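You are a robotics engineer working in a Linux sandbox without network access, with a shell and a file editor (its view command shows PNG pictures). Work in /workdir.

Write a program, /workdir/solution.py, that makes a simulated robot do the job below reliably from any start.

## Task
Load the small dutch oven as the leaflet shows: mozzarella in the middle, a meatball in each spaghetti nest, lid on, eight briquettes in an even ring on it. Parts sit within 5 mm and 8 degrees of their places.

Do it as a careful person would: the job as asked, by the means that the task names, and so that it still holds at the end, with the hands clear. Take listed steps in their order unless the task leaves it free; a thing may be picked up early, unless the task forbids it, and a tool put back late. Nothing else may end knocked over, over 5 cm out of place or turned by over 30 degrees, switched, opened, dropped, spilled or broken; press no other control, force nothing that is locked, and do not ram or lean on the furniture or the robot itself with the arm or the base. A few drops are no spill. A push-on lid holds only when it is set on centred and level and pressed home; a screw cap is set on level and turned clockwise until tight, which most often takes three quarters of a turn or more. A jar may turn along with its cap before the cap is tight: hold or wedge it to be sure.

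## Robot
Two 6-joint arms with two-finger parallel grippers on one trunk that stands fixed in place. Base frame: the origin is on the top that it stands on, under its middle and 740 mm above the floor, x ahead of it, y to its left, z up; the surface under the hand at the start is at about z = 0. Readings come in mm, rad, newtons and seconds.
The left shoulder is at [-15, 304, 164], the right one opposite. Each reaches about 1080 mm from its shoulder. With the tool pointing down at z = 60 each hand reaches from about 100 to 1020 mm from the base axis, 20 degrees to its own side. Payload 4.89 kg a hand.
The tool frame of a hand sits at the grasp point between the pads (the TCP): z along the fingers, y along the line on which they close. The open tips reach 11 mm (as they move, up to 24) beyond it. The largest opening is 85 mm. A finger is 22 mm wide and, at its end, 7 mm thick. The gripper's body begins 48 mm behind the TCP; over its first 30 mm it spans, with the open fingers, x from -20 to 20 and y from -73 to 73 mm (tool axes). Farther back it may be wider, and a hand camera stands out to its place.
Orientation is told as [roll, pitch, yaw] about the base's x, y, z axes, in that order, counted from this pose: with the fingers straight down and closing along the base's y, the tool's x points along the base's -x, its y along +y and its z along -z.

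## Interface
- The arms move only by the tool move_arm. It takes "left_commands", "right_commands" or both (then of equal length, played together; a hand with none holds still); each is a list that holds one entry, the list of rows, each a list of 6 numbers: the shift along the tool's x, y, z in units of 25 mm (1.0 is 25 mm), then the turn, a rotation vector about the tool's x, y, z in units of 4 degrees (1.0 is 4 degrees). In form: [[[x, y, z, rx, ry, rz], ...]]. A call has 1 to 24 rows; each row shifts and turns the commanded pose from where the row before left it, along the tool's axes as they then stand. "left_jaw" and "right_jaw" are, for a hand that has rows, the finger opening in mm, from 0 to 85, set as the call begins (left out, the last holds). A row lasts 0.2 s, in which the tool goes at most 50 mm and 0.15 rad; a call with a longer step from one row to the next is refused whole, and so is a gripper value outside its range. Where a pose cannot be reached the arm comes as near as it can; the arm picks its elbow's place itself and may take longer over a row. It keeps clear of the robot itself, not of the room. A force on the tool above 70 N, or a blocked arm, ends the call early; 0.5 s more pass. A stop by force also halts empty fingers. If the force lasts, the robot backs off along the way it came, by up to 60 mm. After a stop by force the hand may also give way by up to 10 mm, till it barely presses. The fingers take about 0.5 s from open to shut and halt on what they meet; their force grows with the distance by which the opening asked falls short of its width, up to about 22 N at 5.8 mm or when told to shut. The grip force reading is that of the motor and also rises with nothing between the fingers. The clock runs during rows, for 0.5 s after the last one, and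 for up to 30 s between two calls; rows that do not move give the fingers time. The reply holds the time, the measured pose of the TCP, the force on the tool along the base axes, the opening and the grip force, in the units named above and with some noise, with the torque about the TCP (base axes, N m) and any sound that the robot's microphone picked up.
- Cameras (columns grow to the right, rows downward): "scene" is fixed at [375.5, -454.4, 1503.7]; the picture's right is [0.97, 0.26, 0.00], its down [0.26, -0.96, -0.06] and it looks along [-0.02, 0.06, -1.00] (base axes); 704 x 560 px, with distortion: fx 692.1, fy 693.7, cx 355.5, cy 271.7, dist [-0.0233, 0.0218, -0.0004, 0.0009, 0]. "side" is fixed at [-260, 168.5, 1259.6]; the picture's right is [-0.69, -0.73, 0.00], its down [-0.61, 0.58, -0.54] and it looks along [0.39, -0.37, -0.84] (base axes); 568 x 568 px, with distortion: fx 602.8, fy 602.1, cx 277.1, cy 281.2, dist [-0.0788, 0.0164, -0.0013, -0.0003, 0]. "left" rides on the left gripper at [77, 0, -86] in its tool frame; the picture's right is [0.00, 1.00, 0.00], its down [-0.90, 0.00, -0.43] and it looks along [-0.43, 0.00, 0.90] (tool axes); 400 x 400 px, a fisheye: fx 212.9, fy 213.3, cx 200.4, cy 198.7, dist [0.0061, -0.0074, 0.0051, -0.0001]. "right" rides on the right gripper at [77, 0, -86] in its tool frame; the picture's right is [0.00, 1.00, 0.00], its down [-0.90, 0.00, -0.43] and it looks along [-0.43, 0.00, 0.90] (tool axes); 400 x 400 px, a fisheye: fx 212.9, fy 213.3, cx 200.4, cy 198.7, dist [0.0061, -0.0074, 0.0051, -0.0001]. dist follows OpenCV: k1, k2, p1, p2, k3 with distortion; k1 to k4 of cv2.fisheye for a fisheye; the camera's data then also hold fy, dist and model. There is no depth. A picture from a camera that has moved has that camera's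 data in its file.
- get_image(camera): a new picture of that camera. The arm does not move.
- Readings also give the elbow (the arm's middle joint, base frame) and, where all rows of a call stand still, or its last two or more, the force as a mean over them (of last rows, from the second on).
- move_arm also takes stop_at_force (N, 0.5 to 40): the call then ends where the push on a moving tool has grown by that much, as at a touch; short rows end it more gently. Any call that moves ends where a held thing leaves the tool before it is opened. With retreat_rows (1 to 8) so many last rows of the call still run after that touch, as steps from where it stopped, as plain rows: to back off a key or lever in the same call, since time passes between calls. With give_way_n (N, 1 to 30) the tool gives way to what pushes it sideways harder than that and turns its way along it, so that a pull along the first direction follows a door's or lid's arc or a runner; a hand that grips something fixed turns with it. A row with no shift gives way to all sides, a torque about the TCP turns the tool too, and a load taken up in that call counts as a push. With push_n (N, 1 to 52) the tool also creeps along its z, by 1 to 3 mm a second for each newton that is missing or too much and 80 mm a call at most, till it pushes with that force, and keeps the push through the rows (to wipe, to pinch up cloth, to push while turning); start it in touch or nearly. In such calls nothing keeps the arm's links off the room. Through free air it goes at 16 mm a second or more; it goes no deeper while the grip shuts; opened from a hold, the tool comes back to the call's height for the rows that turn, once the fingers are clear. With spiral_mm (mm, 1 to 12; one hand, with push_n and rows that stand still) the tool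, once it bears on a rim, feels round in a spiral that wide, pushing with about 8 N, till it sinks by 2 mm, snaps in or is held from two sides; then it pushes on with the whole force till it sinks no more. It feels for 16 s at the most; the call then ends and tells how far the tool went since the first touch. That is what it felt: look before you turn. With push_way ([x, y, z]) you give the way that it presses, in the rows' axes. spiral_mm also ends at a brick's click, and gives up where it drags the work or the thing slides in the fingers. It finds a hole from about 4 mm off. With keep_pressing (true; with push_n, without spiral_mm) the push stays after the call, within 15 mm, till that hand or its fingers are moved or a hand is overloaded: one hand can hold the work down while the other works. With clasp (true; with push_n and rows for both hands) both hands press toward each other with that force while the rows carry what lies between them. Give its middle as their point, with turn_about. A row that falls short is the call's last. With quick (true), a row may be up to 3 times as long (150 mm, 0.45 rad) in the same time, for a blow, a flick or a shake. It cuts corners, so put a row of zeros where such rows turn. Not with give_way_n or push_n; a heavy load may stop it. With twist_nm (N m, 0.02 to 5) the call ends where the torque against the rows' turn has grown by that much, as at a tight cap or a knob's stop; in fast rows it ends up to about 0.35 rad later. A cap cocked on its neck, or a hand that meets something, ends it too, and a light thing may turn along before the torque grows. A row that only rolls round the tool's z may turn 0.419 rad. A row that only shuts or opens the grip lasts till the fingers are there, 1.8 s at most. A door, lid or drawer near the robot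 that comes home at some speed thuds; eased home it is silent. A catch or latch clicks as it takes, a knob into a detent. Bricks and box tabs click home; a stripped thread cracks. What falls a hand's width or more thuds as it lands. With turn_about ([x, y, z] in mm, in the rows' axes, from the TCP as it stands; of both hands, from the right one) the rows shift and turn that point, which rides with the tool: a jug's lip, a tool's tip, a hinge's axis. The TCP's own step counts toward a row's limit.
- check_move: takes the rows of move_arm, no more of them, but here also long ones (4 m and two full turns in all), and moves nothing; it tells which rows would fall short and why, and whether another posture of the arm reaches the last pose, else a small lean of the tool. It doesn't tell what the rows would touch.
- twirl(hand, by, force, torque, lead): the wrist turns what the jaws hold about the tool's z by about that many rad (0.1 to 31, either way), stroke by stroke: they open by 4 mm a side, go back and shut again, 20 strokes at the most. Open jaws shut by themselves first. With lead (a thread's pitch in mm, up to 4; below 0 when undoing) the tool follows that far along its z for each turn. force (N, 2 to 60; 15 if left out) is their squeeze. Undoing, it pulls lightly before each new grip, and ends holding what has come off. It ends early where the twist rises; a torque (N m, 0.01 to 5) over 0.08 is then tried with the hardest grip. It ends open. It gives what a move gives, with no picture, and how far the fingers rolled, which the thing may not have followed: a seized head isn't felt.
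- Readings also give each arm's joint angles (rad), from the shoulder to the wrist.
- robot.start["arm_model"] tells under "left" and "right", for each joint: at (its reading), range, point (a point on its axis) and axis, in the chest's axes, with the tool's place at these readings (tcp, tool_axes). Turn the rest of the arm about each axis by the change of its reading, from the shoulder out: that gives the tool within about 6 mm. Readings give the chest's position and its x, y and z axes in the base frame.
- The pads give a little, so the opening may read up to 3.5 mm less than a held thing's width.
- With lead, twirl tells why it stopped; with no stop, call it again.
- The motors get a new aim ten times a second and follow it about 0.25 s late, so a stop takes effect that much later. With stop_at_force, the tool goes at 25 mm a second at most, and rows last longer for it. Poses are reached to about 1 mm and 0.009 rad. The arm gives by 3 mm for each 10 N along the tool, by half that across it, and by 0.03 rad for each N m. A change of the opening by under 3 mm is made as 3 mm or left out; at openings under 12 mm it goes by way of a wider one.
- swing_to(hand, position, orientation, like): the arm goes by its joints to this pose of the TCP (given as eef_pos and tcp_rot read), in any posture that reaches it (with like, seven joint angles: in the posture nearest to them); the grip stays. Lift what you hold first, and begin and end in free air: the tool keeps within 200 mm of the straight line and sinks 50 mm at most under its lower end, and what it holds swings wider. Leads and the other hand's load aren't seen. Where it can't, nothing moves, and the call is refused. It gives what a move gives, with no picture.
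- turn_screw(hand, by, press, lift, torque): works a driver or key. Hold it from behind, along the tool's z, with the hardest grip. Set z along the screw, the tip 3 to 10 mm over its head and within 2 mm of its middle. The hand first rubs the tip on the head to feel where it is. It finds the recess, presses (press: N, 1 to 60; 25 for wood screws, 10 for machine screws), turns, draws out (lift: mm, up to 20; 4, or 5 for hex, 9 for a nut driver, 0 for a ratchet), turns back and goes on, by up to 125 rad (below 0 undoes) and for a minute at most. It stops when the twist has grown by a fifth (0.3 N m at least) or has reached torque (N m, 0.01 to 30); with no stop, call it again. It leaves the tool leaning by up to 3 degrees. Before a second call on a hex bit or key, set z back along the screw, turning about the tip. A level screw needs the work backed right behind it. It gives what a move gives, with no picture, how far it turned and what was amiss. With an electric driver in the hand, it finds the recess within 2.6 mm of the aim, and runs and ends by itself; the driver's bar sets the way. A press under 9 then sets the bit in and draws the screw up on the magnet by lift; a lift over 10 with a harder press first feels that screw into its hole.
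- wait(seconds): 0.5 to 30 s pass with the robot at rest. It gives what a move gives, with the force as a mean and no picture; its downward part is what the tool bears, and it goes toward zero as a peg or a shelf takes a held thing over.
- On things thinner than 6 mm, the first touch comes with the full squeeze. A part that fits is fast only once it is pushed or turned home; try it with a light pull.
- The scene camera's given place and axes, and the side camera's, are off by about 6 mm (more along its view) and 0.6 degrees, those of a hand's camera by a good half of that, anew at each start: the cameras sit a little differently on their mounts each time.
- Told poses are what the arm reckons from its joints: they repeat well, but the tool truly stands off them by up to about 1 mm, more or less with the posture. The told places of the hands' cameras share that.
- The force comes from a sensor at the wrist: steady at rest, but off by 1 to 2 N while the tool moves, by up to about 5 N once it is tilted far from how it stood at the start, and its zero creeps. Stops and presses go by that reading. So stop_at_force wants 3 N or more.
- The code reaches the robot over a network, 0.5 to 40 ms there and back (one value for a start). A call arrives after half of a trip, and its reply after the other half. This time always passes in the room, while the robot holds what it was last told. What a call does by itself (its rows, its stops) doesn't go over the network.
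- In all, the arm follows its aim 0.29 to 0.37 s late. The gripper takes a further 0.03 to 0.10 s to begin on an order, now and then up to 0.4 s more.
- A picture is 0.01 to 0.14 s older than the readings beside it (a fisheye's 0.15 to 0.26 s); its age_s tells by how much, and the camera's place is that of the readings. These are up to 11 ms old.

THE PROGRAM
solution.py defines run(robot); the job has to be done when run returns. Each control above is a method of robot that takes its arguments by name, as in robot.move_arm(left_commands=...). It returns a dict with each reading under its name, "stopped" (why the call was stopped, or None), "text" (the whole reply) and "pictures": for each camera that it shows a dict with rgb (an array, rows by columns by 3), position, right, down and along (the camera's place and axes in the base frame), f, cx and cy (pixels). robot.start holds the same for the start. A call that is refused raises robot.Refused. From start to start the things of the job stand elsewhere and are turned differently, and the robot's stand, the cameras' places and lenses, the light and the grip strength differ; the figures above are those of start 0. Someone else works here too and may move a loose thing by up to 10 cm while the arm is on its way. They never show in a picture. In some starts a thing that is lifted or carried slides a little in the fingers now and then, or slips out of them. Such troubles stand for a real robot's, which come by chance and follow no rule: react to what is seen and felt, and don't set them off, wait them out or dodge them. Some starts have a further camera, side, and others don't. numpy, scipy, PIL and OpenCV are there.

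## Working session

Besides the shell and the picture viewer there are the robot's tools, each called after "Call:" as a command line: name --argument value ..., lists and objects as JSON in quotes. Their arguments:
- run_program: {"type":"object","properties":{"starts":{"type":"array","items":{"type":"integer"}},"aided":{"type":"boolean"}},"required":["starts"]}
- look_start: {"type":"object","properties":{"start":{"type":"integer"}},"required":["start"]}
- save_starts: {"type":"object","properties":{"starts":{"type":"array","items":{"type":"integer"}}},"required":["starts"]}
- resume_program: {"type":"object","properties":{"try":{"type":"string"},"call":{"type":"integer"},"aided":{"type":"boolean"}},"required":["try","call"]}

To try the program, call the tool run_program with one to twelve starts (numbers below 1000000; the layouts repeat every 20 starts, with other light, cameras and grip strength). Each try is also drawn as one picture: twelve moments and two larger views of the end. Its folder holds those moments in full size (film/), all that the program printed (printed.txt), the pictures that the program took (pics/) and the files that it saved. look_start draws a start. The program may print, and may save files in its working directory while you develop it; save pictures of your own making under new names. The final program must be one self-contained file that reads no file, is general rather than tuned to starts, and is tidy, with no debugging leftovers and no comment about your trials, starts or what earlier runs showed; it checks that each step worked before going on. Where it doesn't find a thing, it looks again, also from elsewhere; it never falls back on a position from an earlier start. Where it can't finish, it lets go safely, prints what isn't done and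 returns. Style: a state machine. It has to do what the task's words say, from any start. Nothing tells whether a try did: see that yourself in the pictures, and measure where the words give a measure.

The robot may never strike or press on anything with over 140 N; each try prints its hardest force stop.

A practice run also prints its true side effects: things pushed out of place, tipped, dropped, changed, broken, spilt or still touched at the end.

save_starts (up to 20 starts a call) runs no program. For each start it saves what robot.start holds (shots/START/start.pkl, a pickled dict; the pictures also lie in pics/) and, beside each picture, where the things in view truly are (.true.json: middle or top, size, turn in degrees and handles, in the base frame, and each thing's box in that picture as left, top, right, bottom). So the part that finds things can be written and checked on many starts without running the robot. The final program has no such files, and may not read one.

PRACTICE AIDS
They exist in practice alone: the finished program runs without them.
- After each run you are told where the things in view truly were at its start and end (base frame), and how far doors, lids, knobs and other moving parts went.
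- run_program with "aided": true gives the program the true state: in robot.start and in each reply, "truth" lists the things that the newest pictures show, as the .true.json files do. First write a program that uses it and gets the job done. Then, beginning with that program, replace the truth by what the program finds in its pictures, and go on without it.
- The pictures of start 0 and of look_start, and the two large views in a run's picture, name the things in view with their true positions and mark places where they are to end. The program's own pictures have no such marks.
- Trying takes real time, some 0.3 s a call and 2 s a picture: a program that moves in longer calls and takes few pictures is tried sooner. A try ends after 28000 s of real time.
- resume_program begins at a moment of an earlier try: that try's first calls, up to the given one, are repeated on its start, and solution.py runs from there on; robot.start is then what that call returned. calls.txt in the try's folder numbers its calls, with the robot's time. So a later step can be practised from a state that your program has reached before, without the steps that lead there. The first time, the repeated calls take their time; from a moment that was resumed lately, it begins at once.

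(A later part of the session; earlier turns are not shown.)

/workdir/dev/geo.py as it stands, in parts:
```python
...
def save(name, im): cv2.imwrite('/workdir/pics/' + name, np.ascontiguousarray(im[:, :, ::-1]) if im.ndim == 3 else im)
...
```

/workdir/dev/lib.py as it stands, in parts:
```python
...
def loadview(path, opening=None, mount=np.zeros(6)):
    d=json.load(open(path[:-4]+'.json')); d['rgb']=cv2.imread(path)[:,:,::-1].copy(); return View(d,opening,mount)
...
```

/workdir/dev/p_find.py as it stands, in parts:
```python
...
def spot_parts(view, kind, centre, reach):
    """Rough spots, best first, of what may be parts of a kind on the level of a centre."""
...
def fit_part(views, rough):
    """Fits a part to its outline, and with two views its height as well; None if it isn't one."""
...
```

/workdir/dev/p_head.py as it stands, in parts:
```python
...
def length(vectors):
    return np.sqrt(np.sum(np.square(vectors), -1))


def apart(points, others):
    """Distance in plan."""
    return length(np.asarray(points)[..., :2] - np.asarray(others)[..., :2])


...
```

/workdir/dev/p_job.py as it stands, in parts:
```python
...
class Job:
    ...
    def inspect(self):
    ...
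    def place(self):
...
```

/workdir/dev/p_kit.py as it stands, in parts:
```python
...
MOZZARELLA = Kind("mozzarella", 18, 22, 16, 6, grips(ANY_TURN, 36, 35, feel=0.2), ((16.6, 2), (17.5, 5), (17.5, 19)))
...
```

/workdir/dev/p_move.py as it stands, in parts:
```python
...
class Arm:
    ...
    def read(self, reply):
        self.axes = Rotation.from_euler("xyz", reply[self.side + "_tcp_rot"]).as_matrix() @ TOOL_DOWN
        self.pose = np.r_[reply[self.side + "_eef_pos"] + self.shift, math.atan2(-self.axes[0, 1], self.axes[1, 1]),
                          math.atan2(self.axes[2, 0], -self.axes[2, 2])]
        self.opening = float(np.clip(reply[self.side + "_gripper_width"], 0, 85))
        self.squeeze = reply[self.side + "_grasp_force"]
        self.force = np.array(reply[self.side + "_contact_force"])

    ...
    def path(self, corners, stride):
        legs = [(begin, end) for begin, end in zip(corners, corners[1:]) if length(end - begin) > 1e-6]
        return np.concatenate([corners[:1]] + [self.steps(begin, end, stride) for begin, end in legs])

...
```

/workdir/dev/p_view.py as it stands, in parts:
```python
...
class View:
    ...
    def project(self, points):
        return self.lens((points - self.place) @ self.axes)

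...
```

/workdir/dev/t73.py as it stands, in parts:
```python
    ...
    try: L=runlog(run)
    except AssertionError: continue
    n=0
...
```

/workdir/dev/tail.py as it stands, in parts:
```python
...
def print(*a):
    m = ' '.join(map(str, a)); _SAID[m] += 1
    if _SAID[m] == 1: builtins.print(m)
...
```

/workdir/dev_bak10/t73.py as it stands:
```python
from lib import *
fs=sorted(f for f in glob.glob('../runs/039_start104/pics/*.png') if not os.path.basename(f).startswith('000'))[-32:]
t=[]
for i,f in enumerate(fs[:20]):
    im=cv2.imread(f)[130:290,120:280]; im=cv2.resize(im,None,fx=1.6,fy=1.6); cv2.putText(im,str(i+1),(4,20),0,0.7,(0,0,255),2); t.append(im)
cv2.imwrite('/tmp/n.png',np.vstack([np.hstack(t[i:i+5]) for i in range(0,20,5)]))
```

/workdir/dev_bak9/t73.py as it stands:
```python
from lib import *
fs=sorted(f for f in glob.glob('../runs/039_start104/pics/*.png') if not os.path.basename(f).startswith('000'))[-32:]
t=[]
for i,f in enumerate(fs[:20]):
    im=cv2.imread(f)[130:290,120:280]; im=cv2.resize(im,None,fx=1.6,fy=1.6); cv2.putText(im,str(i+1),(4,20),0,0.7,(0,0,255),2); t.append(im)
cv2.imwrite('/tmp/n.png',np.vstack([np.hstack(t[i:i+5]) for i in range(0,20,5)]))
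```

```bash
cd /workdir/dev; sed -i 's/except AssertionError: continue/except (AssertionError,TypeError): continue/' t73.py; time python t73.py
```

```text
541 Counter({('approach', np.False_, True): 161, ('pick', np.False_, True): 152, ('inspect', np.True_, True): 107, ('search', np.False_, True): 90, ('049', np.False_, True): 17, ('search', np.False_, False): 7, ('pick', np.False_, False): 6, ('049', np.False_, False): 1})
real	0m22.992s
user	0m18.102s
sys	0m3.792s
```

```bash
cd /workdir/dev; cat > t74.py <<'E'
from lib import *
import lib
from multiprocessing import Pool
np.set_printoptions(precision=2, suppress=True, linewidth=220)
D=pickle.load(open('mozz.pkl','rb'))
FULL=MOZZARELLA.profile; TOP=((17.2,20.5),)
CUES={'comb':(lambda v:-15*v.green-0.7*v.shade,FULL),
 'sh4top':(lambda v:-4*v.shade,TOP),
 'sh4full':(lambda v:-4*v.shade,FULL),
 'c15_2':(lambda v:-15*v.green-2*v.shade,FULL),
 'c15_4':(lambda v:-15*v.green-4*v.shade,FULL),
 'c8_3':(lambda v:-8*v.green-3*v.shade,FULL),
 'clip':(lambda v:-15*np.maximum(v.green,0)-1.5*v.shade,FULL),
 'tint':(lambda v:-15*v.green,FULL),
}
def one(d):
    cv2.setNumThreads(1)
    v=loadview(d['file'],d['opening'],np.zeros(6) if d['mount'] is None else d['mount']); P=d['P']; out={}
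    for n,(f,prof) in CUES.items():
        im=f(v); lib.unlike=lambda view,kind:im; object.__setattr__(MOZZARELLA,'profile',prof)
        F=[s for r in spot_parts(v,MOZZARELLA,P,100) if (s:=fit_part([v],r))]
        hit=[s for s in F if apart(s.place,P)<9]
        out[n]=((*(hit[0].place-P)[:2],hit[0].match) if hit else (np.nan,)*3, [(s.place.round(),round(float(s.match),2)) for s in F if apart(s.place,P)>=9])
    return out
if __name__=='__main__':
    with Pool(2) as p: R=p.map(one,D)
    pickle.dump(R,open('mozzR.pkl','wb'))
    for st in ('search','approach','pick','inspect','049'):
        print(st)
        for n in CUES:
            E=np.array([r[n][0] for r,d in zip(R,D) if d['state']==st and d['shows']]); ok=np.isfinite(E[:,0]); e=length(E[ok,:2])
            print('  %-8s found %d/%d err mean %.2f max %.2f  q mean %.2f ghosts %d'%(n,ok.sum(),len(E),e.mean() if ok.any() else 0,e.max() if ok.any() else 0,E[ok,2].mean() if ok.any() else 0,sum(len(r[n][1]) for r,d in zip(R,D) if d['state']==st)))
E
time python t74.py
```

```text
search
  comb     found 63/90 err mean 1.59 max 3.99  q mean 0.89 ghosts 0
  sh4top   found 59/90 err mean 1.94 max 4.62  q mean 0.90 ghosts 24
  sh4full  found 71/90 err mean 2.80 max 5.93  q mean 0.96 ghosts 7
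  c15_2    found 62/90 err mean 2.33 max 5.16  q mean 0.94 ghosts 1
  c15_4    found 69/90 err mean 2.59 max 5.69  q mean 0.95 ghosts 4
  c8_3     found 68/90 err mean 2.68 max 5.73  q mean 0.96 ghosts 1
  clip     found 56/90 err mean 2.23 max 5.03  q mean 0.93 ghosts 0
  tint     found 47/90 err mean 1.61 max 4.32  q mean 0.88 ghosts 0
approach
  comb     found 161/161 err mean 0.94 max 2.98  q mean 0.98 ghosts 0
  sh4top   found 113/161 err mean 1.58 max 3.55  q mean 0.90 ghosts 24
  sh4full  found 114/161 err mean 1.45 max 3.52  q mean 0.91 ghosts 14
  c15_2    found 149/161 err mean 1.05 max 3.04  q mean 0.91 ghosts 2
  c15_4    found 125/161 err mean 1.20 max 3.09  q mean 0.90 ghosts 13
  c8_3     found 123/161 err mean 1.25 max 3.14  q mean 0.89 ghosts 6
  clip     found 153/161 err mean 0.99 max 3.02  q mean 0.92 ghosts 0
  tint     found 157/161 err mean 0.99 max 2.92  q mean 0.97 ghosts 0
pick
  comb     found 131/152 err mean 1.03 max 2.95  q mean 0.98 ghosts 2
  sh4top   found 72/152 err mean 1.97 max 4.83  q mean 0.86 ghosts 23
  sh4full  found 96/152 err mean 1.23 max 3.53  q mean 0.88 ghosts 24
  c15_2    found 129/152 err mean 1.13 max 3.09  q mean 0.93 ghosts 1
  c15_4    found 113/152 err mean 1.17 max 3.28  q mean 0.90 ghosts 9
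  c8_3     found 106/152 err mean 1.18 max 3.41  q mean 0.90 ghosts 8
  clip     found 131/152 err mean 1.08 max 3.05  q mean 0.94 ghosts 1
  tint     found 118/152 err mean 1.10 max 2.88  q mean 0.92 ghosts 0
inspect
  comb     found 107/107 err mean 0.97 max 2.53  q mean 0.99 ghosts 0
  sh4top   found 107/107 err mean 0.98 max 2.62  q mean 0.97 ghosts 0
  sh4full  found 107/107 err mean 0.96 max 2.38  q mean 0.98 ghosts 0
  c15_2    found 107/107 err mean 0.96 max 2.40  q mean 0.99 ghosts 0
  c15_4    found 106/107 err mean 0.96 max 2.39  q mean 0.98 ghosts 0
  c8_3     found 106/107 err mean 0.96 max 2.38  q mean 0.98 ghosts 0
  clip     found 107/107 err mean 0.96 max 2.41  q mean 0.99 ghosts 0
  tint     found 9/107 err mean 0.95 max 1.65  q mean 0.93 ghosts 0
049
  comb     found 12/17 err mean 4.12 max 8.06  q mean 0.95 ghosts 0
  sh4top   found 13/17 err mean 4.01 max 6.77  q mean 0.91 ghosts 1
  sh4full  found 16/17 err mean 4.78 max 8.39  q mean 0.94 ghosts 0
  c15_2    found 13/17 err mean 4.44 max 8.25  q mean 0.92 ghosts 0
  c15_4    found 13/17 err mean 4.92 max 8.32  q mean 0.96 ghosts 0
  c8_3     found 15/17 err mean 4.73 max 8.34  q mean 0.93 ghosts 0
  clip     found 13/17 err mean 4.32 max 8.19  q mean 0.91 ghosts 0
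  tint     found 11/17 err mean 4.13 max 7.88  q mean 0.94 ghosts 0
real	1m25.005s
user	2m44.952s
sys	0m1.965s
```

```bash
cd /workdir/dev; cat > t75.py <<'E'
from lib import *
np.set_printoptions(precision=2, suppress=True, linewidth=220)
D=pickle.load(open('mozz.pkl','rb')); R=pickle.load(open('mozzR.pkl','rb'))
N=['comb','c15_2','c8_3','sh4full','clip']
for d,r in zip(D,R):
    if d['shows'] and not r['comb'][0][2]>0.88: print(d['run'],os.path.basename(d['file'])[:3],d['state'][:4],'d%.0f s%.0f'%(d['d'],d['slant']),' '.join('%.2f'%r[n][0][2] for n in N))
for n in N: print(n,sorted([(g[1],d['run'][4:]+'/'+os.path.basename(d['file'])[:3],(g[0]-d['P'])[:2].astype(int).tolist()) for d,r in zip(D,R) for g in r[n][1]],reverse=True)[:12])
E
python t75.py
```

```text
012_start1 026 sear d377 s29 nan nan 0.95 1.00 nan
012_start1 096 appr d197 s2 0.85 0.98 1.00 1.00 0.96
012_start1 101 pick d173 s30 nan nan nan nan nan
012_start1 169 sear d331 s1 nan nan 0.83 nan nan
014_start23 026 sear d376 s29 0.82 0.98 1.00 1.00 0.97
014_start34 026 sear d377 s30 nan 0.87 0.98 0.97 nan
014_start34 030 sear d334 s12 0.77 nan 1.00 1.00 nan
014_start35 029 sear d332 s13 0.80 0.92 0.92 0.90 0.92
014_start38 056 appr d189 s1 0.85 nan 1.00 1.00 nan
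014_start39 026 sear d370 s30 nan nan nan nan nan
014_start39 029 sear d338 s23 0.78 1.00 1.00 1.00 0.95
014_start39 051 sear d331 s20 nan nan nan nan nan
014_start39 075 sear d243 s29 0.78 nan nan nan nan
015_start41 032 sear d379 s29 0.82 0.90 0.92 0.93 0.90
015_start41 120 pick d171 s30 0.87 0.80 nan nan 0.83
015_start44 026 sear d362 s28 nan nan nan nan nan
015_start44 029 sear d373 s29 nan nan nan nan nan
015_start44 051 sear d359 s27 nan nan nan nan nan
015_start45 026 sear d365 s28 0.87 nan nan 0.82 0.77
015_start45 060 pick d178 s7 nan nan nan nan nan
015_start45 087 pick d176 s7 nan nan nan nan nan
015_start45 116 pick d176 s7 nan nan nan nan nan
015_start45 140 pick d177 s7 nan nan nan nan nan
015_start45 164 pick d177 s7 nan nan nan nan nan
015_start45 188 pick d177 s7 nan nan nan nan nan
015_start45 212 pick d178 s7 nan nan nan nan nan
015_start45 236 pick d177 s7 nan nan nan nan nan
015_start45 258 pick d176 s7 nan nan nan nan nan
015_start46 027 sear d372 s30 nan 0.78 0.90 0.90 nan
015_start49 026 sear d373 s29 0.83 0.92 1.00 0.95 0.88
015_start51 145 pick d173 s32 nan 0.76 nan nan 0.78
015_start53 026 sear d377 s30 0.82 nan nan nan nan
015_start53 087 pick d183 s9 nan nan nan nan nan
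015_start53 123 pick d182 s10 nan nan nan nan nan
015_start53 148 pick d183 s9 nan nan nan nan nan
015_start53 206 pick d183 s10 nan nan nan nan nan
015_start53 247 pick d182 s10 nan nan nan nan nan
015_start53 271 pick d182 s10 nan nan nan nan nan
025_start41 032 sear d351 s18 0.78 nan nan nan nan
025_start45 060 pick d176 s7 nan nan nan nan nan
025_start46 027 sear d372 s30 nan nan nan nan nan
025_start53 026 sear d376 s30 nan nan nan nan nan
025_start53 029 sear d346 s23 0.78 1.00 1.00 1.00 1.00
025_start53 064 pick d182 s10 nan nan nan nan nan
025_start60 026 sear d374 s30 nan 0.97 0.99 0.99 0.89
025_start62 026 sear d373 s31 nan 0.85 0.90 0.95 0.83
031_start70 056 pick d177 s10 nan nan nan nan nan
031_start72 026 sear d380 s29 nan 0.98 1.00 1.00 0.90
032_start81 034 pick d172 s32 0.83 0.78 nan nan 0.78
032_start83 027 sear d375 s29 0.78 0.92 0.98 1.00 0.95
032_start84 026 sear d366 s31 0.84 1.00 1.00 1.00 0.95
032_start86 027 sear d370 s30 nan nan nan nan nan
032_start86 030 sear d328 s13 0.83 1.00 1.00 1.00 0.98
032_start87 025 sear d375 s30 nan 0.92 0.98 1.00 nan
032_start89 026 sear d380 s30 nan nan 0.85 0.92 nan
032_start96 026 sear d382 s29 0.78 0.90 0.92 0.92 0.90
035_start86 028 sear d368 s30 nan nan nan nan nan
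035_start86 031 sear d327 s13 nan nan 1.00 1.00 nan
035_start91 026 sear d383 s30 0.83 1.00 0.97 0.97 0.98
035_start98 026 sear d379 s29 0.76 1.00 0.99 0.99 nan
035_start99 026 sear d377 s29 nan 0.93 0.97 0.97 0.86
035_start99 029 sear d349 s23 0.85 0.83 0.92 0.95 nan
036_start103 026 sear d374 s29 0.87 0.95 0.97 0.97 0.93
036_start104 051 appr d190 s2 0.87 0.93 0.95 0.97 nan
036_start106 028 sear d372 s30 nan 0.96 1.00 1.00 0.95
036_start106 031 sear d330 s12 0.80 0.87 0.83 0.82 0.88
036_start110 027 sear d380 s30 nan nan nan nan nan
036_start111 026 sear d375 s30 0.80 0.93 0.95 0.97 0.93
036_start112 028 sear d348 s19 0.83 0.92 0.95 0.95 0.78
036_start113 026 sear d372 s30 0.77 nan 0.92 0.92 nan
037_start106 028 sear d330 s12 0.79 1.00 1.00 0.97 0.95
046_start116 026 sear d346 s19 nan 0.95 0.97 1.00 nan
046_start116 029 sear d373 s29 nan 0.90 0.98 1.00 0.86
046_start118 056 appr d187 s1 0.80 0.82 nan 0.78 0.83
046_start124 026 sear d356 s29 0.83 0.90 0.98 0.98 nan
046_start125 030 sear d348 s23 nan 0.88 0.90 0.92 nan
046_start126 028 sear d377 s30 nan nan nan nan nan
048_start125 030 sear d336 s12 0.82 0.78 0.78 0.78 0.78
048_start45 026 sear d364 s28 nan nan nan nan nan
048_start45 053 sear d328 s11 0.77 nan 0.85 0.90 nan
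048_start45 090 pick d177 s7 nan nan nan nan nan
049_start134 027 049 d373 s29 0.84 0.95 0.95 0.93 0.87
049_start135 030 049 d395 s15 nan nan nan nan nan
049_start139 026 049 d376 s30 0.78 nan 1.00 1.00 nan
049_start141 026 049 d374 s29 nan nan 0.88 0.98 nan
049_start141 029 049 d333 s12 nan 0.99 0.97 0.98 0.90
049_start141 053 049 d325 s12 nan nan nan 0.99 nan
049_start141 078 049 d236 s17 nan 0.92 0.93 0.79 0.83
049_start141 103 049 d226 s10 0.84 0.94 0.78 0.93 0.94
comb [(0.79, 'start59/056', [81, 30]), (0.78, 'start99/065', [81, 29])]
c15_2 [(0.87, 'start59/056', [81, 30]), (0.78, 'start49/087', [-38, 45]), (0.77, 'start59/052', [85, 29]), (0.77, 'start116/026', [95, 10])]
c8_3 [(0.9, 'start86/064', [41, -30]), (0.88, 'start51/250', [35, -34]), (0.85, 'start9/031', [42, -30]), (0.84, 'start130/056', [18, -37]), (0.83, 'start44/026', [46, -30]), (0.82, 'start59/056', [81, 30]), (0.82, 'start49/092', [41, -29]), (0.82, 'start45/159', [72, -57]), (0.8, 'start53/143', [37, 12]), (0.79, 'start69/026', [33, -25]), (0.78, 'start41/040', [23, -87]), (0.77, 'start45/231', [4, -72])]
sh4full [(0.95, 'start9/030', [45, -24]), (0.94, 'start51/250', [36, -34]), (0.92, 'start45/111', [21, -37]), (0.91, 'start84/026', [54, -22]), (0.9, 'start63/031', [36, -31]), (0.9, 'start41/268', [26, -88]), (0.9, 'start125/067', [21, -36]), (0.86, 'start26/029', [41, -26]), (0.86, 'start129/030', [41, -23]), (0.86, 'start118/061', [75, 72]), (0.85, 'start46/062', [45, -30]), (0.85, 'start44/130', [33, -23])]
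clip [(0.86, 'start59/056', [81, 30])]
```

```bash
cd /workdir/dev; python - <<'E'
s=open('t74.py').read()
a=s.index("CUES={"); b=s.index("def one")
s=s[:a]+"""CUES={'comb':(lambda v:-15*v.green-0.7*v.shade,FULL),
 'c8_3':(lambda v:-8*v.green-3*v.shade,FULL),
 'c6_2.2':(lambda v:-6*v.green-2.2*v.shade,FULL),
 'c4_1.5':(lambda v:-4*v.green-1.5*v.shade,FULL),
 'c8_2':(lambda v:-8*v.green-2*v.shade,FULL),
 'c3_2':(lambda v:-3*v.green-2*v.shade,FULL),
}
"""+s[b:]
open('t74.py','w').write(s)
E
python t74.py | head -14; sed -i "s/^N=.*/N=['comb','c8_3','c6_2.2','c4_1.5','c8_2','c3_2']/" t75.py; python t75.py | grep -v -e ' pick ' | tail -32
```

```text
search
  comb     found 63/90 err mean 1.59 max 3.99  q mean 0.89 ghosts 0
  c8_3     found 68/90 err mean 2.68 max 5.73  q mean 0.96 ghosts 1
  c6_2.2   found 67/90 err mean 2.67 max 5.72  q mean 0.96 ghosts 1
  c4_1.5   found 65/90 err mean 2.72 max 5.73  q mean 0.95 ghosts 0
  c8_2     found 68/90 err mean 2.58 max 5.64  q mean 0.95 ghosts 0
  c3_2     found 69/90 err mean 2.72 max 5.87  q mean 0.96 ghosts 1
approach
  comb     found 161/161 err mean 0.94 max 2.98  q mean 0.98 ghosts 0
  c8_3     found 123/161 err mean 1.25 max 3.14  q mean 0.89 ghosts 6
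  c6_2.2   found 122/161 err mean 1.23 max 3.14  q mean 0.90 ghosts 2
  c4_1.5   found 123/161 err mean 1.25 max 3.14  q mean 0.89 ghosts 1
  c8_2     found 130/161 err mean 1.19 max 3.08  q mean 0.90 ghosts 1
  c3_2     found 120/161 err mean 1.35 max 3.14  q mean 0.90 ghosts 0
036_start103 026 sear d374 s29 0.87 0.97 0.97 0.97 0.97 0.97
036_start104 051 appr d190 s2 0.87 0.95 0.95 0.95 0.95 0.95
036_start106 028 sear d372 s30 nan 1.00 1.00 0.96 0.97 1.00
036_start106 031 sear d330 s12 0.80 0.83 0.83 0.81 0.82 0.81
036_start110 027 sear d380 s30 nan nan nan nan nan nan
036_start111 026 sear d375 s30 0.80 0.95 0.95 0.95 0.95 0.95
036_start112 028 sear d348 s19 0.83 0.95 0.92 0.95 0.82 1.00
036_start113 026 sear d372 s30 0.77 0.92 0.92 0.92 0.92 0.92
037_start106 028 sear d330 s12 0.79 1.00 1.00 0.98 1.00 0.97
046_start116 026 sear d346 s19 nan 0.97 1.00 0.97 0.97 1.00
046_start116 029 sear d373 s29 nan 0.98 0.98 0.98 0.95 0.98
046_start118 056 appr d187 s1 0.80 nan nan nan nan 0.78
046_start124 026 sear d356 s29 0.83 0.98 0.96 0.91 0.95 0.94
046_start125 030 sear d348 s23 nan 0.90 0.92 0.91 0.92 0.92
046_start126 028 sear d377 s30 nan nan nan nan nan nan
048_start125 030 sear d336 s12 0.82 0.78 0.78 0.78 0.78 0.78
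048_start45 026 sear d364 s28 nan nan nan nan nan nan
048_start45 053 sear d328 s11 0.77 0.85 0.82 0.85 0.77 0.85
049_start134 027 049 d373 s29 0.84 0.95 0.95 0.91 0.96 0.91
049_start135 030 049 d395 s15 nan nan nan nan nan nan
049_start139 026 049 d376 s30 0.78 1.00 1.00 0.98 0.99 1.00
049_start141 026 049 d374 s29 nan 0.88 0.81 nan nan 0.86
049_start141 029 049 d333 s12 nan 0.97 0.97 0.83 0.96 0.95
049_start141 053 049 d325 s12 nan nan nan nan nan nan
049_start141 078 049 d236 s17 nan 0.93 0.91 0.81 0.94 0.83
049_start141 103 049 d226 s10 0.84 0.78 0.78 nan 0.79 0.90
comb [(0.79, 'start59/056', [81, 30]), (0.78, 'start99/065', [81, 29])]
c8_3 [(0.9, 'start86/064', [41, -30]), (0.88, 'start51/250', [35, -34]), (0.85, 'start9/031', [42, -30]), (0.84, 'start130/056', [18, -37]), (0.83, 'start44/026', [46, -30]), (0.82, 'start59/056', [81, 30]), (0.82, 'start49/092', [41, -29]), (0.82, 'start45/159', [72, -57]), (0.8, 'start53/143', [37, 12]), (0.79, 'start69/026', [33, -25]), (0.78, 'start41/040', [23, -87]), (0.77, 'start45/231', [4, -72])]
c6_2.2 [(0.85, 'start45/159', [72, -57]), (0.8, 'start59/056', [82, 30]), (0.8, 'start51/250', [36, -34]), (0.79, 'start53/143', [38, 12]), (0.79, 'start49/092', [41, -29]), (0.76, 'start44/071', [32, 28])]
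c4_1.5 [(0.82, 'start45/159', [72, -57]), (0.78, 'start59/056', [82, 30])]
c8_2 [(0.85, 'start45/159', [72, -57]), (0.8, 'start59/056', [82, 30]), (0.77, 'start51/250', [36, -34])]
c3_2 [(0.82, 'start59/056', [82, 30]), (0.77, 'start51/250', [36, -34]), (0.77, 'start44/071', [32, 28])]
```

```bash
cd /workdir/dev; cp -r /workdir/dev /workdir/dev_bak11 2>/dev/null; python - <<'E'
from ed import *
import inspect, ed
print(inspect.getsource(ed))
E
ls ../runs/049_start134/pics/*.png | tail -32 | xargs -n1 basename | tr '\n' ' '; python - <<'E'
from lib import *
fs=sorted(glob.glob('/workdir/runs/049_start134/pics/*t.png'))
P=np.array([418,-420,12.])
ims=[]
for f in fs[-12:]:
    v=loadview(f,39); im=cv2.imread(f)[:,:,::-1].copy(); u=v.project(P).round().astype(int)
    cv2.circle(im,tuple(int(x) for x in u),22,(0,255,0),1); cv2.putText(im,os.path.basename(f)[:3],(4,16),0,0.6,(0,0,255),2); ims.append(im)
    print(os.path.basename(f),v.place.round())
save('o.png',np.vstack([np.hstack(ims[i:i+4]) for i in range(0,12,4)]))
E
```

```text
def sub(f,*pairs):
    s=open(f).read()
    for a,b in zip(pairs[::2],pairs[1::2]):
        assert s.count(a)==1,(f,a,s.count(a)); s=s.replace(a,b)
    open(f,'w').write(s)
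def between(f,a,b):
    s=open(f).read(); i=s.index(a); return s[i:s.index(b,i)]

449_right.png 452_right.png 455_right.png 465_right.png 468_right.png 471_right.png 477_right.png 480_right.png 483_right.png 487_right.png 494_right.png 497_right.png 500_right.png 504_right.png 513_right.png 516_right.png 519_right.png 524_right.png 532_right.png 536_right.png 540_right.png 545_right.png 552_right.png 557_right.png 561_right.png 565_right.png 573_right.png 577_right.png 581_right.png 585_right.png 592_right.png 596_right.png 540_right.png [ 419. -420.  196.]
545_right.png [ 364. -452.  170.]
552_right.png [ 320. -500.  248.]
557_right.png [ 371. -498.  233.]
561_right.png [ 418. -420.  197.]
565_right.png [ 364. -450.  170.]
573_right.png [ 360. -475.  242.]
577_right.png [ 370. -498.  233.]
581_right.png [ 378. -420.  191.]
585_right.png [ 365. -452.  170.]
592_right.png [ 318. -500.  249.]
596_right.png [ 409. -498.  228.]
```

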